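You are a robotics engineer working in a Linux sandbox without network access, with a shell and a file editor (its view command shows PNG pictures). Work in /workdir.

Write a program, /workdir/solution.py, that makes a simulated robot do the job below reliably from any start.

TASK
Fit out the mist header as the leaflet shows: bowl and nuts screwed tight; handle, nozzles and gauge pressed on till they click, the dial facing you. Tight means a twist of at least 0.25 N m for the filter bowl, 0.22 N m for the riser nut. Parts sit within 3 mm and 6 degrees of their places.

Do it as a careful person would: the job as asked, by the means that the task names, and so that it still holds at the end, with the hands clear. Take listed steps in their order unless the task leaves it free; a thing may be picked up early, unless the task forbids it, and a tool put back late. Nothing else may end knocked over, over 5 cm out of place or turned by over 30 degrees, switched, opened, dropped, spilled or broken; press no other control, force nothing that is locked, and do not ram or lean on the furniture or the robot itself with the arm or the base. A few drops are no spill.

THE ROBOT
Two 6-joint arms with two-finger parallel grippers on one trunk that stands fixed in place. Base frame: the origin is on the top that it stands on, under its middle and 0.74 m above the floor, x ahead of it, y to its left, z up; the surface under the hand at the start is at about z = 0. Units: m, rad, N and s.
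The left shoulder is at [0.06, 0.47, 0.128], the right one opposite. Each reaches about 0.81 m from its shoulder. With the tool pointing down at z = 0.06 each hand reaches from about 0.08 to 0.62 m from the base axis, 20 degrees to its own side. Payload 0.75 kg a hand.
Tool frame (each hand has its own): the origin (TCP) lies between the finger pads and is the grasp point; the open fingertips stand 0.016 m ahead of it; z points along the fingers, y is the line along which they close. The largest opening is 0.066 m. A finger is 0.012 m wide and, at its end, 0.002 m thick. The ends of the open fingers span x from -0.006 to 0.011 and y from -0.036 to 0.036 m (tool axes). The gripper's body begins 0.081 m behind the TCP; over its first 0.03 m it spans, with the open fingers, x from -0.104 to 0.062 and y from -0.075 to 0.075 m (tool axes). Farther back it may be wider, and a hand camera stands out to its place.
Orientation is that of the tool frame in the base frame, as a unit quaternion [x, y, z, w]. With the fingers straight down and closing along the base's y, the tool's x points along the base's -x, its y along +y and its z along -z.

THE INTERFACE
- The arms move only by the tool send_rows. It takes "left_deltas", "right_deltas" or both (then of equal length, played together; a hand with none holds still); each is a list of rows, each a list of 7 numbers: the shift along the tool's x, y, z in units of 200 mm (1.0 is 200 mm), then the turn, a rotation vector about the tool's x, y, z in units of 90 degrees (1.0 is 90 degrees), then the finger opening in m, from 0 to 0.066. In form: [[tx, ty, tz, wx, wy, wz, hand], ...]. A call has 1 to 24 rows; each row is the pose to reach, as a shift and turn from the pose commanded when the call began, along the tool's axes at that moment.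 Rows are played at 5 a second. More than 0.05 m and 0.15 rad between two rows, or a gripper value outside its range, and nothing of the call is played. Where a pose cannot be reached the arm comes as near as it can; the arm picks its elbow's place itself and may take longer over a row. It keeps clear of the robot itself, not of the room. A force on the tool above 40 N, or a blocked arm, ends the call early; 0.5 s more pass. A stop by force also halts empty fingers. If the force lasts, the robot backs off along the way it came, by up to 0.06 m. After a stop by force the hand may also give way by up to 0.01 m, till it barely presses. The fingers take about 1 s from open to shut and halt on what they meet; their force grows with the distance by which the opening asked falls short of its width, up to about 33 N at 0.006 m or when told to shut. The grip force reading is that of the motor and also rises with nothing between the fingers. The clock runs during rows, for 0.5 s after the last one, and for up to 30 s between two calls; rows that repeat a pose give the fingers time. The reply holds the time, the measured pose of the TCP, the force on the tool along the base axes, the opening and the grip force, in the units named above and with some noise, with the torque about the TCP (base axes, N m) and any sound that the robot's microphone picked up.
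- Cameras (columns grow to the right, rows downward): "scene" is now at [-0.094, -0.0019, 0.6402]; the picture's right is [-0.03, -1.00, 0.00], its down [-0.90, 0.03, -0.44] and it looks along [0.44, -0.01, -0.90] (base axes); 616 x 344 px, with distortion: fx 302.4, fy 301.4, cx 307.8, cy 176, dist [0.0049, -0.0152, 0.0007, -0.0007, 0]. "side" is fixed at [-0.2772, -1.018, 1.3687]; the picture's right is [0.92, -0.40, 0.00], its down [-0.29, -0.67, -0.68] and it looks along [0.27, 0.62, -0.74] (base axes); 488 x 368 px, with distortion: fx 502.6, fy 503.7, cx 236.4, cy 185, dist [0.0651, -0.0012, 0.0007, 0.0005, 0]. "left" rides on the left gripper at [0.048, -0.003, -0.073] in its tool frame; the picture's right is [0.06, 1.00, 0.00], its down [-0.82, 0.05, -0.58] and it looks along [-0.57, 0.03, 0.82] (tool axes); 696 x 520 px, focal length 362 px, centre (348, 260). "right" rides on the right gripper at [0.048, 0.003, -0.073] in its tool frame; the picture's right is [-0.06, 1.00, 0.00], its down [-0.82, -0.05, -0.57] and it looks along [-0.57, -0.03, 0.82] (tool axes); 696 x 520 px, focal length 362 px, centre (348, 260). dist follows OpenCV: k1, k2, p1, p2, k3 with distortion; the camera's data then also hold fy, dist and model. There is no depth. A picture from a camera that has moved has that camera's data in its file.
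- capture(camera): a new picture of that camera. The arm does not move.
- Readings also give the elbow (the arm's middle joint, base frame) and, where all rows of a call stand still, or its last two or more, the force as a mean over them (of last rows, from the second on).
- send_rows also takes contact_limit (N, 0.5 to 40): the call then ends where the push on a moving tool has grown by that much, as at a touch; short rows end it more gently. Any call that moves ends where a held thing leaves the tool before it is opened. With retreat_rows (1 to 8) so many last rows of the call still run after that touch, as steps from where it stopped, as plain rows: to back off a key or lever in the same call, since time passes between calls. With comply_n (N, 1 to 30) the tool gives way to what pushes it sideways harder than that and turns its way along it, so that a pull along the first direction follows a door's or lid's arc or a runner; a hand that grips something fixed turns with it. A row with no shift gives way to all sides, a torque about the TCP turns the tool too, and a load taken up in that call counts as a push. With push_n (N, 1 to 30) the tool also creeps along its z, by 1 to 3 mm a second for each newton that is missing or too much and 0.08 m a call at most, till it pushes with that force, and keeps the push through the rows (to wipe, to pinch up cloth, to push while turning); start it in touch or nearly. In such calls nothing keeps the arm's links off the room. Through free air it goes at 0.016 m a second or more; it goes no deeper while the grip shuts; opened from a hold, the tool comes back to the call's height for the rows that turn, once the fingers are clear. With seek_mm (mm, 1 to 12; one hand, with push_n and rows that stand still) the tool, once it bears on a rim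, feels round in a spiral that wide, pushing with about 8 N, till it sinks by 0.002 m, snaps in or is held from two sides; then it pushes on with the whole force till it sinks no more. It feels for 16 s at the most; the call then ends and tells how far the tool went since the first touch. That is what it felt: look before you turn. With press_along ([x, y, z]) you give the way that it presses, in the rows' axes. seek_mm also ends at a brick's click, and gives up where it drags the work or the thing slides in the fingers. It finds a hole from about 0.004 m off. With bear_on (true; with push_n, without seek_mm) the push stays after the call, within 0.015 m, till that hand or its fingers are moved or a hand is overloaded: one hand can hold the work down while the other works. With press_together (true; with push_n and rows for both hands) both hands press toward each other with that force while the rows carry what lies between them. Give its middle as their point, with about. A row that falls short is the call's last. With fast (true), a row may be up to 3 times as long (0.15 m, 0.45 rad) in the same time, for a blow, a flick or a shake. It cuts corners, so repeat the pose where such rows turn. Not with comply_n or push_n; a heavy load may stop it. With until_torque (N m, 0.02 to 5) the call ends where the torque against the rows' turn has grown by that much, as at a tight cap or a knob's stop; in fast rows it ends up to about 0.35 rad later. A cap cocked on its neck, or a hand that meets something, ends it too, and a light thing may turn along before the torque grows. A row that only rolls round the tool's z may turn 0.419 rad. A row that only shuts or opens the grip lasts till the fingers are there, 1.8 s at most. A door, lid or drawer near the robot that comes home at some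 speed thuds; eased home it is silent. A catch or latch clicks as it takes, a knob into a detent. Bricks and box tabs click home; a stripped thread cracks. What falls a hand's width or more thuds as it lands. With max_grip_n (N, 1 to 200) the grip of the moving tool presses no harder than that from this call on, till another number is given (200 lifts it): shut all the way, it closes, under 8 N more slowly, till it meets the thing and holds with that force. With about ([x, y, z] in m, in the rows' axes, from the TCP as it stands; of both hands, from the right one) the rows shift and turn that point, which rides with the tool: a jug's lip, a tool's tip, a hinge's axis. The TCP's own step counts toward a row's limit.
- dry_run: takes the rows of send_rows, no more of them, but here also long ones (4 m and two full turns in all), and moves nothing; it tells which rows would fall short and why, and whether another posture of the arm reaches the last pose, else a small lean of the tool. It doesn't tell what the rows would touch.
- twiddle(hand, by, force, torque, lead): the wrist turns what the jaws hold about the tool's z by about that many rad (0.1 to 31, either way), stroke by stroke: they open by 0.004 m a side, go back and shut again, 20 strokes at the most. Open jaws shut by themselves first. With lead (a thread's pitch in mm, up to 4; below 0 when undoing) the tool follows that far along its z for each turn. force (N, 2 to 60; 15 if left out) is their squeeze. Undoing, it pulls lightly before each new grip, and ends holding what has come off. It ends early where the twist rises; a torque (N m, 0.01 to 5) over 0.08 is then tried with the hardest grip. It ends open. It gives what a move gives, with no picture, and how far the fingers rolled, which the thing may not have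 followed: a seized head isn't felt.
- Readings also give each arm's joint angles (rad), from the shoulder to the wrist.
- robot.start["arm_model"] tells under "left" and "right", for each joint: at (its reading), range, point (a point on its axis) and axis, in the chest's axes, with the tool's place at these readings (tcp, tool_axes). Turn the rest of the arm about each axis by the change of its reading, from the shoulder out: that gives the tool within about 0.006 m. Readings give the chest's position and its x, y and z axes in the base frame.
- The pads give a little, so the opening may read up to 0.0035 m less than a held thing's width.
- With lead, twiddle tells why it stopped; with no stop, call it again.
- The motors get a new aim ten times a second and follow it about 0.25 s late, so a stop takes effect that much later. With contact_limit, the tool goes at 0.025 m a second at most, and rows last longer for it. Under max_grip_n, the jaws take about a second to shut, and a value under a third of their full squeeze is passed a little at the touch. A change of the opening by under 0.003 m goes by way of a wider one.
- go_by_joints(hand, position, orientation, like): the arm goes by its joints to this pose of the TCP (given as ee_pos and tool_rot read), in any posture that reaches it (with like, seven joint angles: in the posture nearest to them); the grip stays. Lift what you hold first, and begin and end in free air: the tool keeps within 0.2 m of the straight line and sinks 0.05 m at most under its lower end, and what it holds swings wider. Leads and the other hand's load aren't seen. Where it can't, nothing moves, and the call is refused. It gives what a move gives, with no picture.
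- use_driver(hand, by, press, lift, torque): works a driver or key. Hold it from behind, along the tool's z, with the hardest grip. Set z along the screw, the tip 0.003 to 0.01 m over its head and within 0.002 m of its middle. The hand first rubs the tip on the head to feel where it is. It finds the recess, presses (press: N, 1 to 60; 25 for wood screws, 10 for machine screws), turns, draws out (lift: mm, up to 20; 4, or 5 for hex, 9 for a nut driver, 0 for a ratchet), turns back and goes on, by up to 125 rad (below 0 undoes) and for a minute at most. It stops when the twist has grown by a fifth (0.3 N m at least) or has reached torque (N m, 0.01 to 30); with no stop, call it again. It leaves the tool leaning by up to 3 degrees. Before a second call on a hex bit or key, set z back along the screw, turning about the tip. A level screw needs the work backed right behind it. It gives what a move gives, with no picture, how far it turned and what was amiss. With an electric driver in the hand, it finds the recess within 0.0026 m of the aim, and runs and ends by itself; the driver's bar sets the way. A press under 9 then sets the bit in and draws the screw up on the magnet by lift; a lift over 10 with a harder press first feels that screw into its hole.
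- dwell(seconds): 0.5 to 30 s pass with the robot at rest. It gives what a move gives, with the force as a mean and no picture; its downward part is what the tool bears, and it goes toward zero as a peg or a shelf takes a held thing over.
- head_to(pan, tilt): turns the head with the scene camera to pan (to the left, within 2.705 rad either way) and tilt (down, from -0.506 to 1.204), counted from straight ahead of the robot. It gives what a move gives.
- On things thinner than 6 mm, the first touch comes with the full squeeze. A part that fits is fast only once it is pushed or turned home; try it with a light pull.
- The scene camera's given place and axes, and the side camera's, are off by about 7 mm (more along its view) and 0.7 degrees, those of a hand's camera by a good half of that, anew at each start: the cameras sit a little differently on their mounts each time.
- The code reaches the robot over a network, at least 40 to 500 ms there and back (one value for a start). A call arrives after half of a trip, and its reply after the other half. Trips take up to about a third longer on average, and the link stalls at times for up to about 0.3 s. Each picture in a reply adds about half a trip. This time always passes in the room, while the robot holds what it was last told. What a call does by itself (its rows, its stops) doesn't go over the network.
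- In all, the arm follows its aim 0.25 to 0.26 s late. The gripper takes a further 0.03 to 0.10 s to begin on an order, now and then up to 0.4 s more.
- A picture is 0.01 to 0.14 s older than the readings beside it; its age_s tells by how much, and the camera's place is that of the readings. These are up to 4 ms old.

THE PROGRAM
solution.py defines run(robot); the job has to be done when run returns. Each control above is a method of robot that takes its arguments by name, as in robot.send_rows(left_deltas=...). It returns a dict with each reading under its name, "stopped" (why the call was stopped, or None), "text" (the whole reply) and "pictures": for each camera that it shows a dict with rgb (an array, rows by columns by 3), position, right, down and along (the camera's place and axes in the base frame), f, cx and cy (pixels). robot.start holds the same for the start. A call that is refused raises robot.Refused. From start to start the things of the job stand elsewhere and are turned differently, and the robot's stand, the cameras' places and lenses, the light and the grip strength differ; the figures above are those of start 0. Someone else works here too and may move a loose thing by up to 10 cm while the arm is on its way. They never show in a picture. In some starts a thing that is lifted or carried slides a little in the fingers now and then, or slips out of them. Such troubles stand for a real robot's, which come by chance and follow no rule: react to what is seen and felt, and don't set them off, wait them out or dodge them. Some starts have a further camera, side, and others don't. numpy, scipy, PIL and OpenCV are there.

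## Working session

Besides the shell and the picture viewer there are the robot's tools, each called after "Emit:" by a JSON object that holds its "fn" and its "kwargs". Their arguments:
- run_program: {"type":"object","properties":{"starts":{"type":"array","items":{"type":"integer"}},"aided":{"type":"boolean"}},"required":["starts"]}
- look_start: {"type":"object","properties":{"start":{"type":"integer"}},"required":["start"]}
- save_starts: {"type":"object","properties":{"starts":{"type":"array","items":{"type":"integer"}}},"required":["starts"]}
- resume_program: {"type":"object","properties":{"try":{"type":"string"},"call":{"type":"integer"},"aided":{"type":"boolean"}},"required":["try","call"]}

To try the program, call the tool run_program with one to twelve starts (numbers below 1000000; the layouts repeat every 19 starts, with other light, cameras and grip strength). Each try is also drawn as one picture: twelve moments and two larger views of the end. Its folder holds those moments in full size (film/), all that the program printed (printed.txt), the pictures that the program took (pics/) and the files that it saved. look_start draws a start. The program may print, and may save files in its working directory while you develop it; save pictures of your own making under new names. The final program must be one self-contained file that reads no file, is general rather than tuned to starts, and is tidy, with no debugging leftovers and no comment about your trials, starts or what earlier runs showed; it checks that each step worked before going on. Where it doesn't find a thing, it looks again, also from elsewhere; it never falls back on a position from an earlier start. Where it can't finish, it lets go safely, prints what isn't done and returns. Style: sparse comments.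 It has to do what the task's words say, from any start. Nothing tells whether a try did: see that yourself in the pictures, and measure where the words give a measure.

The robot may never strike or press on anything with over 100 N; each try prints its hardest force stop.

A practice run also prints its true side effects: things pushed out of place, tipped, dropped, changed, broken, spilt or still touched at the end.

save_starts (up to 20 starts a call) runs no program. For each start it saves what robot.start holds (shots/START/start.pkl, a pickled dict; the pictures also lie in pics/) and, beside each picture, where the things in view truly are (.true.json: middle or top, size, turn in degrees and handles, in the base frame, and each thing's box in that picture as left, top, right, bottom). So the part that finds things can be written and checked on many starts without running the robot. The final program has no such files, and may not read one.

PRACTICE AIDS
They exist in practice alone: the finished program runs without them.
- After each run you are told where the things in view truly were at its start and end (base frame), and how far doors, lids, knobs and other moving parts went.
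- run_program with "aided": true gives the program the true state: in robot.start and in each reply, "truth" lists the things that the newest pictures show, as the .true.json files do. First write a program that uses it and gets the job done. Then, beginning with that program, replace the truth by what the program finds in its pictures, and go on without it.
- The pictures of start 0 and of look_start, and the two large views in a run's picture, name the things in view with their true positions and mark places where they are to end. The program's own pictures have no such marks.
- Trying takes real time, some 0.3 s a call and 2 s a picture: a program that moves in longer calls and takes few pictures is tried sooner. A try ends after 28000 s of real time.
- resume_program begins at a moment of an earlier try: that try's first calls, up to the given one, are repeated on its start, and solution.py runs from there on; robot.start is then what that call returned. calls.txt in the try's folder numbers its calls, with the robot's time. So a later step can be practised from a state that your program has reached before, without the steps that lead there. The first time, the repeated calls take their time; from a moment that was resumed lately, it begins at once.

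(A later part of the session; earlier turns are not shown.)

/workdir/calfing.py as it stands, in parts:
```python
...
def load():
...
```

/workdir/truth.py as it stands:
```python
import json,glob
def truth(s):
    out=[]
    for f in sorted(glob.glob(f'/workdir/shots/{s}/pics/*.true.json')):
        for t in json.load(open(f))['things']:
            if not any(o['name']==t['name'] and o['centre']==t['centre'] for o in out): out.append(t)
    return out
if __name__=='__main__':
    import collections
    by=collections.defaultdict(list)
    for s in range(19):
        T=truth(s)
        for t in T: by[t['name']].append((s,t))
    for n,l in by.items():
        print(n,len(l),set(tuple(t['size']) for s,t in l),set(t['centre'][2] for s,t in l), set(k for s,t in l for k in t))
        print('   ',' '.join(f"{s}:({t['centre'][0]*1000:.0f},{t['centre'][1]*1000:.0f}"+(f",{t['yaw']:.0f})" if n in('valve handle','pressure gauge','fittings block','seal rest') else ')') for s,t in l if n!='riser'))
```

```bash
cd /workdir && cat src/j_plan.py proto.py plan0.py rec.py build.py
```

```text
# ---------------------------------------------------------------- planning

DOWN = np.diag([-1.0, 1.0, -1.0])
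PAD_X = 2 * MM
TILTS = np.array([0, 7, -7, 14, -14, 21, -21, 28, -28]) * DEG


def grasp(kind, yaw, tilt):
    """The tool's pose in a part's frame; with tilt above zero the camera's side is the lower."""
    return (upright(Z * kind.grip, yaw) @ pose(turn=-Y * tilt) @ pose(turn=DOWN)
            @ pose((-PAD_X, 0, -kind.ahead)))


def room(body, tool, cloud):
    """How far each solid of body, carried by the tool, keeps from the cloud and the bench."""
    near = carry(inverse(tool), cloud[norm(cloud - carry(tool, -0.08 * Z)) < 0.19])
    frames = tool @ body.frames
    above = frames[:, 2, 3] - (np.abs(frames[:, 2, :3]) * body.halves).sum(1) + 2 * MM
    return np.minimum(body.distances(near).min(1, initial=0.1), above)


def crowding(rooms):
    """The cost of passing things that closely; the gripper's body wants more room than its fingers."""
    scale = np.where(np.arange(len(rooms)) < 5, 8 * MM, 3 * MM)
    return np.exp(-np.maximum(rooms, -0.01) / scale).sum() * 4 + 20 * (rooms.min() < 0)


def strain(arm, tools):
    """The cost of the postures for these poses; infinite if one is out of reach."""
    cost = 0.0
    for tool in tools:
        joints = arm.solve(tool, 0.1, rounds=1)
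        if joints is None:
            return np.inf
        cost = max(cost, (np.exp(-(joints[2] - 0.2) / 0.15) + np.exp(-(joints[4] - 0.3) / 0.2)
                          + np.exp((joints[2] - 2.6) / 0.1) + 0.1 * (joints[5] / 2) ** 2))
    return cost


def best_grasp(arm, kind, frame, tilt, rise, cloud, liking=None):
    """The cheapest yaw for holding a part at frame and rise above it: (cost, tool's pose in the part)."""
    body, options = gripper(min(kind.width + 14 * MM, OPEN)), []
    for yaw in (0, np.pi) if kind.period else np.arange(24) * 15 * DEG:
        tool = frame @ grasp(kind, yaw, tilt)
        cost = strain(arm, [tool, moved(tool, rise * Z)]) + (liking(tool) if liking else 0)
        options.append((cost, yaw, tool))
    best = (np.inf, None)
    for cost, yaw, tool in sorted(options, key=lambda option: option[:2]):
        if cost >= best[0]:
            break
        cost += max(crowding(room(body, moved(tool, up * Z), cloud)) for up in (0, rise / 2, rise))
        best = min(best, (cost, grasp(kind, yaw, tilt)), key=lambda option: option[0])
    return best


def sweep(chain, start, goal):
    """Joint angles from start to goal, in steps that one row may take."""
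    path = start + np.linspace(0, 1, 9)[:, None] * (goal - start)
    tools = [chain.forward(joints) for joints in path]
    steps = np.array([gap(a, b) for a, b in zip(tools, tools[1:])])
    count = int(8 * max(norm(steps[:, :3]).max() / 0.034, norm(steps[:, 3:]).max() / 0.11)) + 1
    return list(start + np.linspace(0, 1, count + 1)[1:, None] * (goal - start))


def route(arm, goal, cloud):
    """A path to goal that goes up, over and down, well clear of things."""
    start, body = arm.tool, gripper(arm.opening)
    if arm.load is not None:
        body += arm.load.kind.shape.at(arm.held)
    best = (np.inf, None)
    lowest = max(start[2, 3], goal[2, 3])
    for reach in (0.585, 0.5, 0.4):
        for height in np.arange(lowest, max(lowest + 0.01, 0.32), 0.03):
            over = [pulled_in(arm.chain, moved(end, Z * (height - end[2, 3])), max(
                reach, norm(arm.chain.wrist(end)) - 0.3 * (height - end[2, 3]) - 0.585 + reach)) for end in (start, goal)]
            up, down = arm.straight(start, over[0], 20 * MM), arm.straight(over[1], goal, 20 * MM)
            landing = arm.solve(over[1])
            if up is None or down is None or landing is None:
                continue
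            across = sweep(arm.chain, up[-1], landing)
            cost = 0.01 * (len(up) + len(across) + len(down))
            for joints in across + up + down:
                if cost < best[0]:
                    tool = arm.true_pose(joints)
                    away = min(norm(tool[:3, 3] - end[:3, 3]) for end in (start, goal))
                    spare = room(body, tool, cloud).min()
                    cost += np.exp(-max(spare, -0.01) / min(1 * MM + 0.1 * away, 8 * MM)) * min(away / 0.02, 1) * 4
            best = min(best, (cost, up + across + down), key=lambda option: option[0])
    if best[1] is None:
        raise Trouble("no way there")
    return best[1]


from sol import *
import sol, traceback
from rec import Recorder
from plan0 import NAMES,BODY
from truth import truth
class Thing:
    def __init__(s,kind,frame): s.kind,s.frame=kind,frame
    @property
    def shape(s): return s.kind.shape.at(s.frame)
    @property
    def cloud(s): return carry(s.frame,s.kind.cloud)
def show(f): return np.r_[f[:3,3]/MM,rotvec(f)/DEG]
class Job:
    def __init__(s,R):
        s.R=R; s.log=R.log; s.arms=[Arm(R,h) for h in('left','right')]
        v=View(R.start['pictures']['scene']); H=spot_header(v)
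        s.header=fit(v,lambda T:outline(v,HEADER.at(T),spacing=2),H,doubt(H,(15,15,1),(.3,.3,3)),search=8,reaches=(3,2,2)).frame
        s.header=upright((*s.header[:2,3],0),yaw_of(s.header)); s.log('header',show(s.header))
        T=truth(R.n%19); s.loose=[Thing(NAMES[t['name']],upright((*t['centre'][:2],t['foot_top_z'][0]),t['yaw']*DEG)) for t in T if t['name'] in NAMES]; s.fitted=[]
        lf=[t for t in T if t['name']=='leaflet']; H=s.header
        L=upright((*lf[0]['centre'][:2],0),lf[0]['yaw']*DEG) if lf else upright((H[0,3]+.215,H[1,3],0),-np.pi/2)
        leaf=block((-210,0,0),(210,3,297),'any').at(L@pose((0,-.096,0),(-26.8*DEG,0,0)))
        s.fixed=np.vstack([BODY.cloud(.02),leaf.cloud(.02),HEADER.at(H).cloud(.015)])
        b=[t for t in T if t['name']=='fittings block'][0]; s.block=block((-105,-30,0),(105,30,22),'wood').at(upright((*b['centre'][:2],0),b['yaw']*DEG))
        for a in s.arms: s.log(a.hand,'mount',a.find_mount(R.start['pictures'][a.hand]),show(inverse(camera_mount(a.hand))@a.mount))
    def cloud(s,*without): return np.vstack([s.fixed]+[t.cloud for t in s.loose+s.fitted if t not in without])
    def shapes(s,*without): return joined(t.shape for t in s.loose+s.fitted if t not in without)
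    def travel(s,a,goal):
        a.free_up(); r=a.play(route(a,goal,s.cloud()))
        s.log('travel',a.hand,show(goal)[:3],'miss',gap(a.tool,goal)*1e3,'sag',a.sag*1e3,'fr',a.friction*1e3)
        if r['stopped']: raise Trouble(r['stopped'])
    def park(s,a):
        s.travel(a,pose((0.2,0.52 if a.hand=='left' else -0.52,0.3),DOWN))
    def find_self(s,a,v):
        t0=a.tool; others=s.shapes(); held=a.load.kind.shape.at(a.tool@a.held) if a.load else Shape()
        ok=a.find_self(v,s.header,lambda m:others.at(m)+held); s.log('find_self',ok,gap(t0,a.tool)[:3]/MM,gap(t0,a.tool)[3:]/DEG); return ok
    def calibrate(s,a):
        side=1 if a.hand=='left' else -1
        for x,yaw,z in((-60*side,0,.2),(-150*side,-50*side,.17),(-150*side,35*side,.15)):
            g=pulled_in(a.chain,upright(carry(s.header,(x*MM,-.02,z)),yaw*DEG)@pose(turn=DOWN),.57)
            s.travel(a,g); s.find_self(a,a.look())
    def refine(s,t,v,far,search):
        k=t.kind; around=s.shapes(t)+HEADER.at(s.header)+s.block
        f=fit(v,lambda T:outline(v,k.shape.at(T),around+(block((-105,-30,0),(105,30,22),'wood').at(T@pose((0,0,-.008))) if k is RISER else Shape()),spacing=3),t.frame,doubt(t.frame,(far,far,1.5),(.4,.4,15 if k.period else .01)),search=search,reaches=(8,5,3,2,2))
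        s.log('refine',k.name,round(f.share,2),f.count,gap(t.frame,f.frame)[:3]/MM,gap(t.frame,f.frame)[3:]/DEG,'z',f.frame[2,3]/MM)
        if f.good(.5): t.frame=upright(f.frame[:3,3],yaw_of(f.frame))
        return f.good(.5)
    def in_hand(s,a,v,loose=1):
        k=a.load.kind; around=s.shapes()+HEADER.at(s.header); tool=a.tool; G=tool@a.held
        f=fit(v,lambda T:outline(v,k.shape.at(T),around,spacing=3),G,doubt(tool,np.array((2,.5,1))*loose,np.array((1,3,1 if k.period else .1))*loose),about=carry(G,Z*k.grip),search=10,reaches=(6,4,3,2,2))
        new=inverse(tool)@f.frame; s.log('in hand',round(f.share,2),f.count,'foot',gap(a.held,new)[:3]/MM,gap(a.held,new)[3:]/DEG,'gap',a.gap/MM)
        if f.good(.5): a.held=new
    def tell(s,k,near):
        name=[n for n,kk in NAMES.items() if kk is k][0]
        c=[t for t in s.R.truth or [] if t['name']==name]
        if c:
            t=min(c,key=lambda t:norm(np.array(t['centre'])-near[:3,3])); s.log('TRUTH',{a:b for a,b in t.items() if a not in('box','size')},'believed',show(near))
    def plan(s,kind,seat):
        best=(np.inf,None); pc=s.cloud(); l=carry(inverse(seat),pc); pc=pc[(norm(l[:,:2])>.03)|(l[:,2]>kind.height)]; rise=kind.mouth-kind.seat+.012
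        look=lambda tool: .5*(1-tool[:3,0]@-X)
        for t in [t for t in s.loose if t.kind is kind]:
            for arm in s.arms:
                for tilt in TILTS:
                    c=(tilt/(14*DEG))**2*.5
                    if c>best[0]: break
                    if kind.period:
                        for y in (0,np.pi):
                            g=grasp(kind,y,tilt); tool=t.frame@g; body=gripper(kind.width+.014)
                            aa=strain(arm,[tool,moved(tool,.03*Z)])+crowding(room(body,tool,s.cloud(t)))
                            for se in ([seat,seat@pose(turn=Z*np.pi)] if kind is HANDLE else [seat]):
                                tool=se@g; bb=aa+strain(arm,[tool,moved(tool,rise*Z)])+crowding(room(body,tool,pc))
                                if bb+c<best[0]: best=(bb+c,(t,arm,g,se))
                        continue
                    a,ga=best_grasp(arm,kind,t.frame,tilt,.03,s.cloud(t))
                    if c+a>best[0] or ga is None: continue
                    b,gb=best_grasp(arm,kind,seat,tilt,rise,pc,look)
                    if a+b+c<best[0]: best=(a+b+c,(t,arm,ga,seat@gb@inverse(ga)))
        s.log('plan',kind.name,best[0],best[1] and (best[1][1].hand,show(best[1][2])))
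        if best[1] is None: raise Trouble('no plan')
        return best[1]
    def pick(s,a,t,hold):
        k=t.kind; a.opening=min(k.width+.024,OPEN); tool=t.frame@hold
        s.travel(a,pulled_in(a.chain,moved(tool,Z*max(.13-tool[2,3],.06)),.59))
        if not s.refine(t,a.look(),20,36): raise Trouble('not seen')
        rise=max(k.height-k.grip,0)+.025
        s.travel(a,moved(t.frame@hold,Z*rise)); a.line(moved(t.frame@hold,Z*(rise-.012)))
        s.refine(t,a.look(),3,8)
        a.line(moved(t.frame@hold,Z*.004),step=.008); a.line(t.frame@hold); a.settle(t.frame@hold)
        s.log('at grasp miss',gap(a.tool,t.frame@hold)*1e3,'force',a.force)
        a.held=inverse(a.tool)@t.frame
        r=a.fingers(0.0); s.log('shut gap',a.gap/MM,r[a.hand+'_finger_force'],'miss',gap(a.tool,t.frame@hold)*1e3)
        a.load=t; s.loose.remove(t)
        r=a.line(moved(a.tool,Z*.03),step=.008)
        s.in_hand(a,a.look()); s.tell(k,a.tool@a.held)
    def goal(s,a,seat,up): return moved(seat,Z*up)@inverse(a.held)
    def align(s,a,seat,up):
        a.line(s.goal(a,seat,up+.002)); a.line(s.goal(a,seat,up)); a.settle(s.goal(a,seat,up))
        s.log('aligned',up/MM,gap(a.tool@a.held,moved(seat,Z*up))*1e3,'force',a.force)
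    def check(s,a,seat):
        v=a.look(); s.find_self(a,v); s.in_hand(a,v); s.log('  off seat',gap(seat,a.tool@a.held)[:3]/MM,gap(seat,a.tool@a.held)[3:]/DEG); s.tell(a.load.kind,a.tool@a.held)
    def down(s,a,seat,up,**o):
        r=a.line(s.goal(a,seat,up),step=.004,**o); s.log('down to',up/MM,'is',gap(seat,a.tool@a.held)[:3]/MM,gap(seat,a.tool@a.held)[3:]/DEG,'force',a.force,'gap',a.gap/MM); return r
    def insert(s,a,seat):
        k=a.load.kind; m=k.mouth-k.seat
        s.travel(a,s.goal(a,seat,m+.012)); s.check(a,seat)
        s.align(a,seat,m+.003); s.check(a,seat); s.align(a,seat,m+.001)
        s.down(a,seat,m-.004)
        if m>.03:
            s.down(a,seat,.022); s.check(a,seat); s.align(a,seat,.017)
        for up in (.008,.004,0,-.004): 
            if up<m-.005: s.down(a,seat,up)
        s.check(a,seat)
    def release(s,a,seat):
        t=a.load; a.load=None; t.frame=seat; a.fingers(min(t.kind.width+.016,OPEN))
        a.line(pulled_in(a.chain,moved(a.tool,Z*.03),.6),step=.008); s.fitted.append(t)
        v=a.look(); s.find_self(a,v); s.tell(t.kind,seat)
    def step(s,kind,x):
        seat=s.header@pose((x*MM,0,kind.seat)); t,a,hold,seat=s.plan(kind,seat)
        if s.busy not in (None,a): s.park(s.busy)
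        s.busy=a; s.pick(a,t,hold); s.insert(a,seat)
        if kind.way=='press':
            for i in range(2):
                r=a.play([a.joints]*4,push_n=15+10*i); s.log('pushed',gap(seat,a.tool@a.held)[:3]/MM,a.force)
                if 'click' in r['text']: break
            s.check(a,seat)
        if kind.way=='screw':
            for i in range(3):
                r=a.read(s.R.twiddle(hand=a.hand,by=15.0,force=25.0,torque=0.4,lead=2.0)); s.log('twiddled',gap(seat,a.tool@a.held)[:3]/MM,a.force,a.gap)
                a.look(); s.tell(kind,seat)
                if r['stopped'] or 'twist' in r['text']: break
            a.opening=a.gap
        s.release(a,seat)
def run(robot):
    R=Recorder(robot)
    try:
        j=Job(R); j.busy=None
        for a in j.arms: j.park(a)
        for a in j.arms: j.calibrate(a); j.park(a)
        for i in SUB[R.n]:
            R.log('=========',STEPS[i][0].name); j.step(*STEPS[i])
        j.park(j.busy)
    except Exception: R.log(traceback.format_exc()); print(traceback.format_exc()[-300:])
    R.save()
SUB={2:[0,1,2],6:[3,6,9],17:[12,13]}
import pickle,time
from sol import *
from truth import truth
np.set_printoptions(linewidth=200,suppress=True,precision=1)
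NAMES={'filter seal':SEAL,'filter screen':SCREEN,'filter bowl':BOWL,'riser':RISER,'riser nut':NUT,'mist nozzle':NOZZLE,'valve handle':HANDLE,'pressure gauge':GAUGE}
class Fake:
    def __init__(s,st): s.start=st
Hs=pickle.load(open('/workdir/Hs.pkl','rb'))
BODY=joined([post(60,0,65,'any',x=-5),post(45,65,500,'any',x=-10)]+[post(r,0,z,'any',x=60,y=y) for y in(470,-470) for r,z in((110,15),(78,160))])
if __name__=='__main__':
  for s in range(19):
    t0=time.time()
    st=pickle.load(open(f'shots/{s}/start.pkl','rb')); arms=[Arm(Fake(st),h) for h in('left','right')]; H=Hs[s]
    T=truth(s); things=[(NAMES[t['name']],upright((*t['centre'][:2],t['foot_top_z'][0]),t['yaw']*DEG)) for t in T if t['name'] in NAMES]
    lf=[t for t in T if t['name']=='leaflet']
    L=upright((*lf[0]['centre'][:2],0),lf[0]['yaw']*DEG) if lf else upright((H[0,3]+.215,H[1,3],0),-np.pi/2)
    leaf=block((-210,0,0),(210,3,297),'any').at(L@pose((0,-.096,0),(-26.8*DEG,0,0)))
    fixed=np.vstack([BODY.cloud(.02),leaf.cloud(.02)]); hc=HEADER.at(H).cloud(.015); done=[]; o=f'{s}: '
    for kind,x in STEPS:
        seat=H@pose((x*MM,0,kind.seat)); best=(np.inf,None)
        pc=np.vstack([hc]+[carry(f,k.cloud) for k,f in done]); l=carry(inverse(seat),pc); pc=pc[(norm(l[:,:2])>.03)|(l[:,2]>kind.height)]
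        for i,(k,f) in enumerate(things):
            if k is not kind: continue
            others=np.vstack([fixed]+[carry(g,kk.cloud) for j,(kk,g) in enumerate(things) if j!=i])
            for arm in arms:
                for tilt in TILTS:
                    c=(tilt/(14*DEG))**2*.5
                    if c>best[0]: break
                    a,ga=best_grasp(arm,kind,f,tilt,.03,np.vstack([others,hc]+[carry(g,kk.cloud) for kk,g in done]))
                    if c+a>best[0] or ga is None: continue
                    seats=[seat] if kind is not HANDLE else [seat,seat@pose(turn=Z*np.pi)]
                    if kind.period:
                        b=np.inf
                        for y in (0,np.pi):
                          g=grasp(kind,y,tilt); tool=f@g
                          aa=strain(arm,[tool,moved(tool,.03*Z)])+crowding(room(gripper(kind.width+.014),tool,np.vstack([others,hc])))
                          for se in seats:
                            tool=se@g; bb=aa+strain(arm,[tool,moved(tool,(kind.mouth-kind.seat+.012)*Z)])+crowding(room(gripper(kind.width+.014),tool,np.vstack([others,pc])))
                            b=min(b,bb)
                        a=0
                    else: b,gb=best_grasp(arm,kind,seat,tilt,kind.mouth-kind.seat+.012,np.vstack([others,pc]))
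                    if a+b+c<best[0]: best=(a+b+c,(i,arm.hand[0],tilt,a,b))
        if best[1] is None:
            i=[i for i,(k,f) in enumerate(things) if k is kind][0]; o+=f'{kind.name[:3]}:RELAY '
        else:
            i,h,tilt,a,b=best[1]; o+=f'{kind.name[:3]}:{h}{tilt/DEG:.0f}'+(f'({a:.0f},{b:.0f}) ' if a+b>2 else ' ')
        things.pop(i); done.append((kind,seat))
    print(o,round(time.time()-t0,1))
"""dev: recorder around the robot"""
import pickle,os,re,time,numpy as np
np.set_printoptions(linewidth=220,suppress=True,precision=1)
class Recorder:
    def __init__(s,robot):
        s.r=robot; s.start=robot.start; s.Refused=robot.Refused; s.calls=[]; s.truth=robot.start.get('truth'); s.f=open('log.txt','w'); s.t=0
        m=re.search(r'start(\d+)',os.getcwd()); s.n=int(m.group(1)) if m else -1
    def log(s,*a): print(f'[{len(s.calls)} {s.t:.0f}]',*a,file=s.f,flush=True)
    def __getattr__(s,name):
        def call(**k):
            try: r=getattr(s.r,name)(**k)
            except s.Refused as e:
                s.calls.append((name,k,e.args)); s.log('REFUSED',name,e); raise
            s.calls.append((name,k,r)); s.t=r.get('time',s.t)
            if r.get('truth') is not None and name=='capture': s.truth=r['truth']
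            extra=[l for l in r['text'].split('\n') if not re.match(r'(time|left|right|chest|head pan)[_ :,]',l)] if name!='capture' else []
            if extra or r.get('stopped'): s.log('  <',name,{a:b for a,b in k.items() if 'deltas' not in a and a not in('position','orientation','like')},r.get('stopped'),extra)
            return r
        return call
    def save(s):
        s.f.flush(); pickle.dump({'calls':s.calls,'start':s.start},open('rec.pkl','wb'))
import glob,sys
src=''.join(open(f).read() for f in sorted(glob.glob('/workdir/src/*.py')))
open('/workdir/sol.py','w').write(src.rstrip()+'\n')
if len(sys.argv)>1: open('/workdir/solution.py','w').write(src.rstrip()+'\n')
```

```bash
cd /workdir; cat truth.py viz.py mont.py fake.py; ls runs; cat runs/007_start2/log.txt | cut -c1-260 | tail -60
```

```text
import json,glob
def truth(s):
    out=[]
    for f in sorted(glob.glob(f'/workdir/shots/{s}/pics/*.true.json')):
        for t in json.load(open(f))['things']:
            if not any(o['name']==t['name'] and o['centre']==t['centre'] for o in out): out.append(t)
    return out
if __name__=='__main__':
    import collections
    by=collections.defaultdict(list)
    for s in range(19):
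        T=truth(s)
        for t in T: by[t['name']].append((s,t))
    for n,l in by.items():
        print(n,len(l),set(tuple(t['size']) for s,t in l),set(t['centre'][2] for s,t in l), set(k for s,t in l for k in t))
        print('   ',' '.join(f"{s}:({t['centre'][0]*1000:.0f},{t['centre'][1]*1000:.0f}"+(f",{t['yaw']:.0f})" if n in('valve handle','pressure gauge','fittings block','seal rest') else ')') for s,t in l if n!='riser'))
from mont import *
def draw(view,lines,k=2,offs=None,box=None):
    im=cv2.resize(np.clip(view.rgb,0,255).astype(np.uint8)[:,:,::-1],None,fx=k,fy=k,interpolation=cv2.INTER_CUBIC)
    im=np.ascontiguousarray(im)
    cols=[(255,0,255),(255,255,0),(0,255,255),(0,255,0)]
    for j,line in enumerate(lines):
        px=line if isinstance(line,np.ndarray) else view.project(line.points)
        for p in px: cv2.circle(im,tuple(np.round(((p+0.5)*k-0.5)*8).astype(int)),7,cols[j%4],-1,cv2.LINE_AA,3)
    if box is not None:
        x0,y0,x1,y1=[int(max(v,0)*k) for v in box]; im=im[y0:y1,x0:x1]
    return im
import sys,pickle,cv2,numpy as np
def mont(ims,out,cols=2,scale=1):
    h=max(i.shape[0] for i in ims); w=max(i.shape[1] for i in ims)
    ims=[cv2.copyMakeBorder(i,0,h-i.shape[0],0,w-i.shape[1],0) for i in ims]
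    while len(ims)%cols: ims.append(ims[0]*0)
    m=np.vstack([np.hstack(ims[i:i+cols]) for i in range(0,len(ims),cols)])
    if scale!=1: m=cv2.resize(m,None,fx=scale,fy=scale,interpolation=cv2.INTER_AREA if scale<1 else cv2.INTER_CUBIC)
    cv2.imwrite(out,m)
def lab(im,t):
    im=np.ascontiguousarray(im); cv2.putText(im,str(t),(4,18),0,0.6,(0,255,255),2); return im
"""dev: a crude stand-in to catch typos"""
import pickle,numpy as np,os,sys
from sol import *
class Fake:
    class Refused(Exception): pass
    def __init__(s,n):
        s.start=pickle.load(open(f'/workdir/shots/{n}/start.pkl','rb')); s.ch={h:Chain(s.start['arm_model'][h],s.start['chest position']) for h in('left','right')}
        s.T={h:s.ch[h].forward(s.ch[h].from_reading(s.start[h+'_joint angles'])) for h in s.ch}; s.g={h:.066 for h in s.ch}
    def reply(s):
        r=dict(s.start); r['text']=''; r['pictures']={}
        for h,c in s.ch.items():
            q=(c.solve(s.T[h],-.01)-c.zero)*c.signs; r[h+'_joint angles']=list(np.insert(q,2,0)); r[h+'_ee_pos']=list(s.T[h][:3,3]); r[h+'_finger_gap']=s.g[h]
        return r
    def send_rows(s,left_deltas=None,right_deltas=None,**o):
        for h,rows in(('left',left_deltas),('right',right_deltas)):
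            if rows:
                assert len(rows)<=24; last=np.eye(4)
                for r in rows:
                    p=pose(np.array(r[:3])*.2,np.array(r[3:6])*np.pi/2); g=gap(last,p); assert norm(g[:3])<=.05 and norm(g[3:])<=.15,(g,); last=p
                s.T[h]=s.T[h]@last; s.g[h]=rows[-1][6]
        return s.reply()
    def go_by_joints(s,hand,position,orientation,like=None): s.T[hand]=pose(position,Rotation.from_quat(orientation).as_matrix()); return s.reply()
    def dwell(s,seconds): return s.reply()
    def twiddle(s,**k): return s.reply()
    def head_to(s,**k): return s.reply()
    def capture(s,camera): return {'stopped':None,'text':'','pictures':{camera:s.start['pictures'][camera]}}
002_start0
003_start0
004_start0
004_start19
004_start38
005_start11
005_start14
005_start4
005_start9
006_start17
006_start2
006_start6
007_start17
007_start2
007_start6
008_start2
008_start6
009_start2
010_start2
010_start6
011_start2
011_start6
[103 177] down to -4.0 is [-0.4  0.3 -3. ] [0.  0.  0.1] force [-1.6  1.5  1.3] gap 24.0
[104 177] find_self True [-0.4  0.2  0. ] [-0.  -0.1 -0.1]
[104 177] in hand 0.73 179 foot [ 4.6 -0.4 -0.7] [ 0.2  3.4 -0. ] gap 24.0
[104 177]   off seat [-5.3  0.2 -2.3] [-0.2  3.4  0. ]
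[104 177] TRUTH {'name': 'filter screen', 'centre': [0.389, 0.105, 0.103], 'yaw': -166.0, 'tilt': 0, 'foot_top_z': [0.064, 0.141]} believed [ 383.7  111.7   64.7   -5.     0.3 -165.6]
[107 182] find_self True [ 0.5 -0.2 -0.2] [ 0.  -0.   0.1]
[107 182] TRUTH {'name': 'filter screen', 'centre': [0.389, 0.105, 0.103], 'yaw': -166.0, 'tilt': 0, 'foot_top_z': [0.064, 0.141]} believed [ 389.   111.5   67.    -0.    -0.  -165.7]
[107 182] ========= bowl
[107 182] plan bowl 0.09158773145301638 ('left', array([  1.4,  -1.4,  55. ,  68.9, 166.3,   0. ]))
[108 188] travel left [172.6 171.1 130. ] miss [-2.5  2.7 -5.6 20.   5.7 -2.5] sag [ -4.7 -13.1  -5.8   1.3   0.8  -3.7] fr [3.9 9.8 3.7 0.8 1.6 3.6]
[109 188] refine bowl 0.83 268 [-0.4  6.7  1.3] [ 0. -0. -0.] z 1.336260371408956
[110 190] travel left [172.2 177.8 114.4] miss [-0.1 -0.4  0.9 -1.   2.2  1.6] sag [ -3.7 -13.5  -8.6  -1.2   3.8  -3.3] fr [3.9 9.8 3.7 0.7 1.6 3.6]
[112 192] refine bowl 0.74 316 [-0.3 -0.3 -0.4] [0.  0.2 0. ] z 0.9508655675510588
[120 202] at grasp miss [ 0.6  0.   1.  -3.7 -2.2  1.8] force [-1.8  1.4  1.7]
[121 204] shut gap 47.6 23.7 miss [ 0.1  0.7  0.7 -0.5  0.6  3. ]
[123 206] in hand 0.73 378 foot [ 0.8 -0.9  0.3] [ 0.6  1.4 -0. ] gap 47.6
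[123 206] TRUTH {'name': 'filter bowl', 'centre': [0.17, 0.173, 0.072], 'yaw': -28.0, 'tilt': 0, 'foot_top_z': [0.029, 0.114]} believed [170.3 179.5  30.2   0.6   1.  -28.3]
[124 213] travel left [390.4 111.3 210.3] miss [ -2.9   0.1   5.6 -10.1  -8.8  -2.6] sag [ -2.6 -31.   -2.3   0.6  -2.2  -4.7] fr [3.8 8.5 3.7 0.8 1.6 2.9]
[125 213] find_self True [ 0.3  0.1 -0.1] [-0.  -0.1  0. ]
[125 213] in hand 0.63 296 foot [-0.6 -0.6  0.3] [ 0.9 -1.  -0. ] gap 47.6
[125 213]   off seat [ 3.4 -0.  82.1] [-0.4 -0.6  0.1]
[125 213] TRUTH {'name': 'filter bowl', 'centre': [0.392, 0.105, 0.192], 'yaw': 45.0, 'tilt': 1, 'foot_top_z': [0.149, 0.236]} believed [392.4 111.5 150.1  -0.6  -0.4  44.4]
[133 224] aligned 79.00000000000001 [-0.3 -0.4 -1.  -0.1  1.4  2.3] force [-2.7  2.9 -0.5]
[134 224] find_self True [-0.  -0.2  0.1] [ 0.  0. -0.]
[134 224] in hand 0.62 296 foot [-0. -0. -0.] [ 0.1 -0.   0. ] gap 47.6
[134 224]   off seat [ 0.3  0.2 80.1] [-0.1 -0.1 -0.2]
[134 224] TRUTH {'name': 'filter bowl', 'centre': [0.389, 0.105, 0.19], 'yaw': 45.0, 'tilt': 2, 'foot_top_z': [0.147, 0.234]} believed [389.3 111.7 148.1  -0.1  -0.1  44.1]
[142 234] aligned 77.00000000000001 [-0.6 -0.3 -3.   0.7  3.6 -3.9] force [-2.9  3.8 -4.4]
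[143 236] down to 72.0 is [ 0.5 -1.6 71.2] [-0.  -0.2  0. ] force [ 4.4 -4.6  2. ] gap 47.6
[144 240] down to 22.0 is [-1.7  1.  16.2] [ 0.4  0.5 -0.3] force [ 2.  -3.   1.4] gap 47.6
[145 240] find_self True [-0.8  0.2  0.1] [-0.1  0.1 -0.1]
[145 240] in hand 0.55 264 foot [-0.1  1.  -0.1] [-1.6 -0.3  0. ] gap 47.6
[145 240]   off seat [-2.4  2.1 16.5] [ 1.9  0.3 -0.4]
[145 240] TRUTH {'name': 'filter bowl', 'centre': [0.387, 0.105, 0.126], 'yaw': 45.0, 'tilt': 2, 'foot_top_z': [0.083, 0.17]} believed [386.7 113.6  84.5   1.9  -0.5  43.9]
[153 250] aligned 17.0 [-0.8 -0.8  0.4  3.1  0.2 -5.7] force [ 5.4 -6.9  1. ]
[154 252] down to 8.0 is [ 0.5  0.2 11. ] [ 0.1 -0.1  0. ] force [-2.   2.   2.6] gap 47.6
[155 253] down to 4.0 is [ 0.7 -0.  10.9] [-0.2 -0.3  0. ] force [ 1.  -1.1 11.3] gap 47.6
[156 255] down to 0.0 is [ 1.5 -0.7 10.6] [-1.1 -1.1 -0.1] force [-4.4  5.2 17.6] gap 47.6
[157 257] down to -4.0 is [ 1.2 -0.8  9.8] [-1.1 -1.  -0.1] force [-5.4  6.1 28.2] gap 47.6
[158 257] find_self True [ 0.1 -0.1  0.3] [ 0.1 -0.   0. ]
[158 257] in hand 0.62 297 foot [ 1.6  0.2 -0.9] [-0.   2.4 -0. ] gap 47.6
[158 257]   off seat [-0.3 -0.4 11. ] [-0.9  1.3 -0.1]
[158 257] TRUTH {'name': 'filter bowl', 'centre': [0.39, 0.105, 0.12], 'yaw': 45.0, 'tilt': 0, 'foot_top_z': [0.078, 0.163]} believed [388.7 111.1  79.   -0.4   1.6  44.1]
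[159 315]   < twiddle {'hand': 'left', 'by': 15.0, 'force': 25.0, 'torque': 0.4, 'lead': 2.0} the arm has no room for the strokes ['fingers rolled: 3.543', 'strokes: 5', 'stopped: the arm has no room for the strokes']
[159 315] twiddled [ 2.9 -3.4 14.7] [-1.5  3.5 -1.2] 0.048
[160 315] TRUTH {'name': 'filter bowl', 'centre': [0.39, 0.105, 0.119], 'yaw': -155.0, 'tilt': 0, 'foot_top_z': [0.076, 0.161]} believed [389.  111.5  68.    0.    0.   44.3]
[161 316] Traceback (most recent call last):
  File "/workdir/proto.py", line 140, in run
    R.log('=========',STEPS[i][0].name); j.step(*STEPS[i])
                                         ~~~~~~^^^^^^^^^^^
  File "/workdir/proto.py", line 132, in step
    s.release(a,seat)
    ~~~~~~~~~^^^^^^^^
  File "/workdir/proto.py", line 115, in release
    a.line(pulled_in(a.chain,moved(a.tool,Z*.03),.6),step=.008); s.fitted.append(t)
    ~~~~~~^^^^^^^^^^^^^^^^^^^^^^^^^^^^^^^^^^^^^^^^^^^^^^^^^^^^^
  File "/workdir/sol.py", line 806, in line
    raise Trouble("out of reach")
sol.Trouble: out of reach
```

View /workdir/start0/pics/000_scene.png

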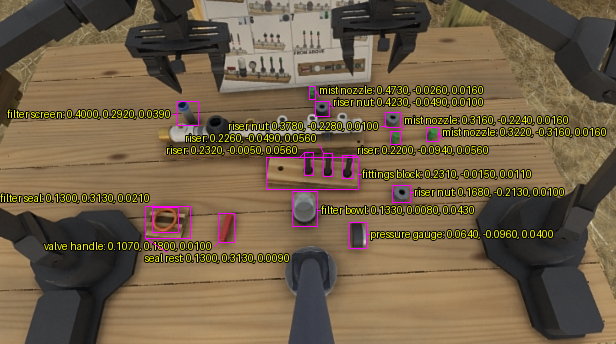

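View /workdir/start0/pics/000_side.png

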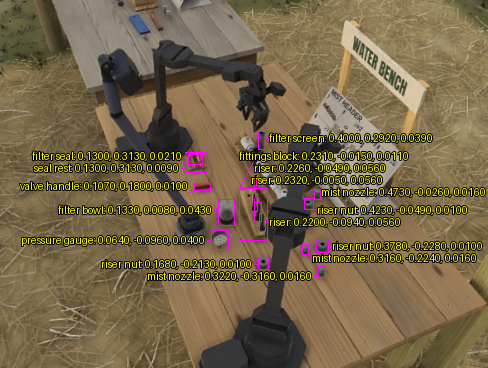

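```bash
cd /workdir && python3 -c "
import pickle,numpy as np
d=pickle.load(open('runs/007_start2/rec.pkl','rb'))
for i in range(154,len(d['calls'])):
    n,k,r=d['calls'][i]
    if n!='capture': print(i,n,r['time'],r['left_joint angles'],r['left_ee_pos'],r['left_ft_torque'],r['left_force'],r['left_finger_gap'])
print(d['calls'][158][2]['text'])
print(d['start']['arm_model']['left'])
print(d['start'].keys())
"; cat runs/007_start6/log.txt | cut -c1-220 | tail -30
```

```text
154 send_rows 253.4 [0.864, 0.485, 0.0, 1.201, -0.049, 1.419, 0.864] [0.3906, 0.0973, 0.1325] [0.51, 0.33, 0.1] [1.0, -1.1, 11.3] 0.0476
155 send_rows 254.9 [0.864, 0.469, 0.0, 1.227, -0.049, 1.388, 0.862] [0.3906, 0.0974, 0.1322] [0.4, 0.13, 0.11] [-4.4, 5.2, 17.6] 0.0476
156 send_rows 256.7 [0.864, 0.469, 0.0, 1.229, -0.049, 1.386, 0.862] [0.3903, 0.0973, 0.1314] [0.44, 0.43, 0.05] [-5.4, 6.1, 28.2] 0.0476
158 twiddle 314.7 [0.869, 0.508, 0.0, 1.15, -0.051, 1.471, -3.054] [0.3905, 0.0952, 0.1352] [-0.32, 0.02, 0.09] [-1.5, 3.5, -1.2] 0.048
160 send_rows 316.3 [0.869, 0.51, 0.0, 1.148, -0.059, 1.473, -3.056] [0.3906, 0.0964, 0.1354] [0.0, -0.05, 0.05] [1.0, -1.2, 0.6] 0.0648
time: 314.7
left_ee_pos: [0.3905, 0.0952, 0.1352]
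left_tool_rot: [0.923, -0.383, 0.017, -0.02]
left_force: [-1.5, 3.5, -1.2]
left_ft_torque: [-0.32, 0.02, 0.09]
left_finger_gap: 0.048
left_finger_force: 22.8
left_joint angles: [0.869, 0.508, 0.0, 1.15, -0.051, 1.471, -3.054]
left_elbow: [0.188, 0.3191, 0.361]
right_ee_pos: [0.1937, -0.5297, 0.301]
right_tool_rot: [-0.008, 1.0, -0.021, -0.019]
right_force: [-0.5, 0.8, 0.8]
right_ft_torque: [-0.02, 0.0, -0.03]
right_finger_gap: 0.066
right_finger_force: 0.1
right_joint angles: [-0.346, -0.648, 0.0, 1.888, -0.058, 1.922, -0.382]
right_elbow: [-0.0649, -0.425, 0.4029]
chest position: [0.0001, -0.0001, 0.1281]
chest axes: [[1.0, 0.0, 0.0], [0.0, 1.0, 0.0], [0.0, 0.0, 1.0]]
head pan, tilt: [-0.148, 0.998]
fingers rolled: 3.543
strokes: 5
stopped: the arm has no room for the strokes
{'at': [0.96936, 0.76393, 0.0, 0.32725, 0.00227, 2.07258, 0.9615], 'range': [[-3.05433, 3.05433], [-1.81514, 1.22173], [0.0, 0.0], [0.03491, 3.10669], [-3.05433, 3.05433], [-1.8326, 2.19911], [-3.05433, 3.05433]], 'point': [[0.06, 0.47, -0.048], [0.06, 0.47, 0.0], [0.06, 0.47, 0.0], [0.2017, 0.2634, 0.1755], [0.3021, 0.1171, 0.2678], [0.3523, 0.044, 0.3139], [0.3508, 0.0458, 0.2092]], 'axis': [[0.0, 0.0, -1.0], [0.8246, 0.5658, 0.0], [0.0, 0.0, 0.0], [0.8246, 0.5658, 0.0], [-0.502, 0.7315, -0.4614], [0.8252, 0.5649, -0.0021], [0.0143, -0.0171, 0.9998]], 'slides': [False, False, False, False, False, False, False], 'tcp': [0.3496, 0.0474, 0.1142], 'tool_axes': [[-0.9999, 0.008, 0.0136], [0.0083, 0.9998, 0.017], [-0.0135, 0.0171, -0.9998]]}
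dict_keys(['stopped', 'text', 'time', 'left_ee_pos', 'left_tool_rot', 'left_force', 'left_ft_torque', 'left_finger_gap', 'left_finger_force', 'left_joint angles', 'left_elbow', 'right_ee_pos', 'right_tool_rot', 'right_force', 'right_ft_torque', 'right_finger_gap', 'right_finger_force', 'right_joint angles', 'right_elbow', 'chest position', 'chest axes', 'head pan, tilt', 'truth', 'pictures', 'arm_model'])
[48 104]   off seat [ 2.2  2.9 19.8] [ 0.5 -0.5 -0. ]
[48 104] TRUTH {'name': 'riser', 'centre': [0.291, 0.002, 0.133], 'yaw': 180.0, 'tilt': 1, 'foot_top_z': [0.085, 0.181]} believed [ 294.6  -13.1   85.3    0.7    0.9 -180. ]
[56 115] aligned 15.049999999999994 [-0.3  1.2  1.8  5.5  0.4  1.5] force [ 3.8  5.9 -0.6]
[57 116] down to 10.049999999999994 is [ 0.3  0.8 10.8] [ 0.2 -0.1 -0. ] force [5.2 9.6 1.8] gap 10.5
[58 117] down to 8.0 is [0.2 1.  7.1] [ 0.3 -0.1 -0. ] force [5.3 9.3 2.1] gap 10.5
[59 118] down to 4.0 is [-0.5  0.4  4.4] [0.1 0.1 0.1] force [2.  4.9 1.9] gap 10.5
[60 120] down to 0.0 is [-0.2 -0.7  3.5] [-0.1  0.1  0.2] force [-2.7 -4.5 -1. ] gap 10.5
[61 121] down to -4.0 is [ 1.2  1.5 -0.2] [ 0.5 -0.4 -0.1] force [3.5 3.1 9.1] gap 10.5
[62 121] find_self True [ 0.4 -0.7  0.4] [ 0.   0.1 -0.1]
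[62 121] in hand 0.99 148 foot [ 0.9 -0.6 -0.1] [ 0.6  0.9 -0. ] gap 10.5
[62 121]   off seat [0.6 0.2 0.3] [-0.   0.6 -0.2]
[62 121] TRUTH {'name': 'riser', 'centre': [0.29, 0.0, 0.114], 'yaw': 180.0, 'tilt': 0, 'foot_top_z': [0.066, 0.161]} believed [292.9 -15.8  65.8   0.9   0.  179.8]
[65 125] find_self True [-0.1  0.7 -0.2] [ 0.  -0.1  0.1]
[65 125] TRUTH {'name': 'riser', 'centre': [0.29, 0.0, 0.114], 'yaw': 180.0, 'tilt': 0, 'foot_top_z': [0.066, 0.161]} believed [ 292.4  -16.    65.5   -0.    -0.  -180. ]
[65 125] ========= nut
[65 125] plan nut 3.450408914120175 ('right', array([ -0.5,  -1.9,  19.5, 142.8, 109.6,   0. ]))
[66 140] travel right [ 162.5 -298.7  130. ] miss [ -1.7  -3.   -5.7 -10.2  10.   -9.1] sag [-1.3 -8.1 -6.1  4.2 -1.2  3.3] fr [4.2 8.5 4.3 1.5 1.7 3.4]
[67 140] refine nut 0.5 60 [  0.7 -15.5  -0.7] [-0. -0. -0.] z -0.6582703325069316
[67 140] Traceback (most recent call last):
  File "/workdir/proto.py", line 140, in run
    R.log('=========',STEPS[i][0].name); j.step(*STEPS[i])
                                         ~~~~~~^^^^^^^^^^^
  File "/workdir/proto.py", line 120, in step
    s.busy=a; s.pick(a,t,hold); s.insert(a,seat)
              ~~~~~~^^^^^^^^^^
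  File "/workdir/proto.py", line 84, in pick
    if not s.refine(t,a.look(),20,36): raise Trouble('not seen')
                                       ^^^^^^^^^^^^^^^^^^^^^^^^^
sol.Trouble: not seen
```

```bash
cd /workdir && cat exp1.py; cat lag.py; cat runs/011_start2/log.txt | cut -c1-200 | head -40; ls view | head -50
```

```text
from sol import *
from rec import Recorder
def run(robot):
    R=Recorder(robot); a=Arm(R,'left'); a.free_up(); rng=np.random.default_rng(1)
    fine=R.n in (2,17); P=np.array([0,0,.03])
    for p in ((0.2,0.12,0.16),(0.39,0.05,0.175)):
        g=pose(p,DOWN); G=carry(g,P)
        for k in range(6):
            a.play(sweep(a.chain,a.joints,a.chain.solve(moved(g,Z*.012+rng.normal(size=3)*.003*(1,1,0)))))
            e=[]
            a.line(g,step=.005); e.append((G-carry(a.tool,P))/MM)
            for i in range(4):
                a.inch(P,(G-carry(a.tool,P))[:2],fine=fine); e.append((G-carry(a.tool,P))/MM)
            for i in range(1,3):
                GG=G-Z*.003*i; a.inch(P,GG-carry(a.tool,P),fine=fine); e.append((GG-carry(a.tool,P))/MM)
            R.log(*e,gap(a.tool,g)[3:]/DEG,np.diff(a.edges,axis=0)[0]*500)
    R.save()
import pickle,sys
from sol import *
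from fake import Fake
np.set_printoptions(linewidth=220,suppress=True,precision=1)
def series(run):
    d=pickle.load(open(f'/workdir/runs/{run}/rec.pkl','rb'))
    class F: start=d['start']
    arms={h:Arm(F,h) for h in('left','right')}; aim={h:None for h in arms}; out=[]
    for i,(n,k,r) in enumerate(d['calls']):
        if n=='capture' or isinstance(r,tuple): continue
        for h,a in arms.items():
            rows=None
            if n=='go_by_joints' and k['hand']==h: aim[h]=pose(k['position'],Rotation.from_quat(k['orientation']).as_matrix()); rows=[aim[h]]
            elif n=='send_rows' and h+'_deltas' in k and aim[h] is not None:
                rows=[aim[h]@pose(np.array(w[:3])*.2,np.array(w[3:6])*np.pi/2) for w in k[h+'_deltas']]; aim[h]=rows[-1]
                if r['stopped'] or 'push_n' in k: aim[h]=None
            elif n=='twiddle' and k['hand']==h: aim[h]=None
            elif n=='dwell' and aim[h] is not None: rows=[aim[h]]
            a.read(r)
            if rows is not None and aim[h] is not None: out.append(dict(i=i+1,h=h,aims=np.array([a.chain.solve(w,-.02) for w in rows]),q=a.joints.copy(),t=r['time'],f=a.force,n=n,chain=a.chain))
    return out
if __name__=='__main__':
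    S=series(sys.argv[1]); lo,hi=int(sys.argv[2]),int(sys.argv[3]); p=None
    for s in S:
        if p is not None and lo<=s['i']<=hi: print(s['i'],s['h'][0],len(s['aims']),'daim',(s['aims'][-1]-p['aims'][-1])*1e3,'dq',(s['q']-p['q'])*1e3,'lag',(s['aims'][-1]-s['q'])*1e3)
        p=s
[9 10] [ 0.4  0.7 -1.1] [ 0.3 -1.6 -0.2] [ 0.  -0.2 -0.6] [-0.1  0.2 -0.6] [-0.1  0.3 -0.8] [ 0.4 -0.3 -1. ] [-0.4  0.5  0.3] [-1.2 -0.5  0. ] [ 5.6  9.3 10.2  3.5  2.9  7.7]
[17 19] [-0.2  0.8 -2.2] [ 0.9 -2.  -2. ] [-0.3  0.9 -2.5] [ 0.2 -0.2 -2.5] [-0.2  0.8 -2.7] [-0.4 -0.2  1.9] [-0.7  0.1 -0.6] [-0.7 -0.3  0.1] [3.3 8.8 6.4 4.  2.1 3. ]
[25 27] [-0.5  1.  -0.1] [-0.3  0.1  0.5] [0.6 0.2 0.6] [-0.6  0.3  0.5] [-0.1 -0.7  1.2] [ 0.5  0.7 -1.1] [ 0.3 -1.5  0.5] [-1.1 -0.9 -0.3] [ 3.3 12.1  9.1  2.4  2.4  4.8]
[33 36] [ 0.6 -0.9  2.9] [ 1.3 -1.   3.1] [0.7 0.1 3. ] [-1.1  0.8  2.8] [ 1.1 -0.9  2.8] [-1.1  0.6 -0.6] [ 0.6  1.3 -2. ] [ 0.2 -0.3  0.4] [ 3.3 10.8 10.   2.1  4.2  4.8]
[41 44] [-1.4  0.5  0.1] [ 0.5 -0.5  0.5] [0.1 1.  0.5] [ 0.6 -1.   0.5] [0.1 0.3 0.4] [ 0.1 -0.3  0.7] [-0.2  0.4 -0.1] [-0.8 -0.4 -0.1] [ 6.6 10.3  7.4  5.   2.1  7. ]
[49 52] [ 1.  -0.3  0.8] [ 0.2 -0.9  1.5] [-0.1  0.3  1.4] [ 0.3 -0.4  1.3] [-0.1  0.2  1.2] [-0.7  1.  -1.6] [ 0.3 -0.9  1.5] [-0.9 -0.5 -0. ] [ 6.2 11.5  6.8  2.1  2.1  7. ]
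[57 62] [2.2 1.1 0.7] [ 0.9 -0.9 -0.4] [-1.   0.2 -1.7] [ 1.3 -1.3 -2.7] [-0.6  0.9 -3.1] [-0.8 -0.4 -1.4] [-0.1 -0.5  1.1] [-0.9 -0.2 -0.1] [6.2 9.9 6.8 2.7 2.1 7. ]
[65 70] [ 0.6 -1.   2.7] [-0.6  1.   2.6] [-0.4  0.7  2.3] [ 0.1 -1.  -1.7] [-1.5  1.5 -4.5] [-0.7  2.  -4. ] [-0.3 -0.3 -0.3] [-0.8 -0.5 -0.1] [ 7.1 16.   5.4  2.1  3.2  8.5]
[73 79] [-2.8  0.9 -2.2] [-0.6 -0.7 -3.7] [ 0.8 -0.4 -4.8] [-1.5 -0.8 -5. ] [-0.1  0.2 -4.5] [ 0.6 -0.5  0.3] [-1.2  1.4 -0.5] [-0.1 -0.7  0.1] [ 3.3 15.3 10.1  2.2  2.1  3.8]
[81 88] [ 1.1 -0.7  0. ] [ 0.  -0.1 -0.1] [-0.1 -1.3 -3.7] [ 0.8 -0.3 -8.9] [ -1.6   1.4 -14.6] [-0.5  0.9 -3.3] [ 0.5 -0.5  0.9] [-1.1 -1.   0.2] [ 4.1 12.8  5.4  3.   4.4  3.8]
[89 96] [-2.2  2.6 -2.8] [ 1.6 -2.1 -1.1] [-0.7  0.4  3.4] [ 2.7 -1.3  7.9] [ 0.6 -2.2  9. ] [ 1.7 -1.4  2.1] [-0.9  0.7  2.7] [ 0.  -0.1  0.2] [ 4.1 13.2  5.4  2.4  2.1  3.8]
[97 104] [ 0.9  1.6 -2.6] [ 0.8 -1.2 -1.2] [-1.6  1.5  2.9] [ 0.9 -1.2  3.5] [ 0.2 -0.5  4.4] [ 0.5 -0.7 -2.1] [ 1.1 -1.6  4.1] [-1.6 -0.5  0.3] [ 3.3 10.2 15.3  2.3  5.9  3.8]
a.png
b.png
c.png
d.png
scenes0.png
scenes1.png
```

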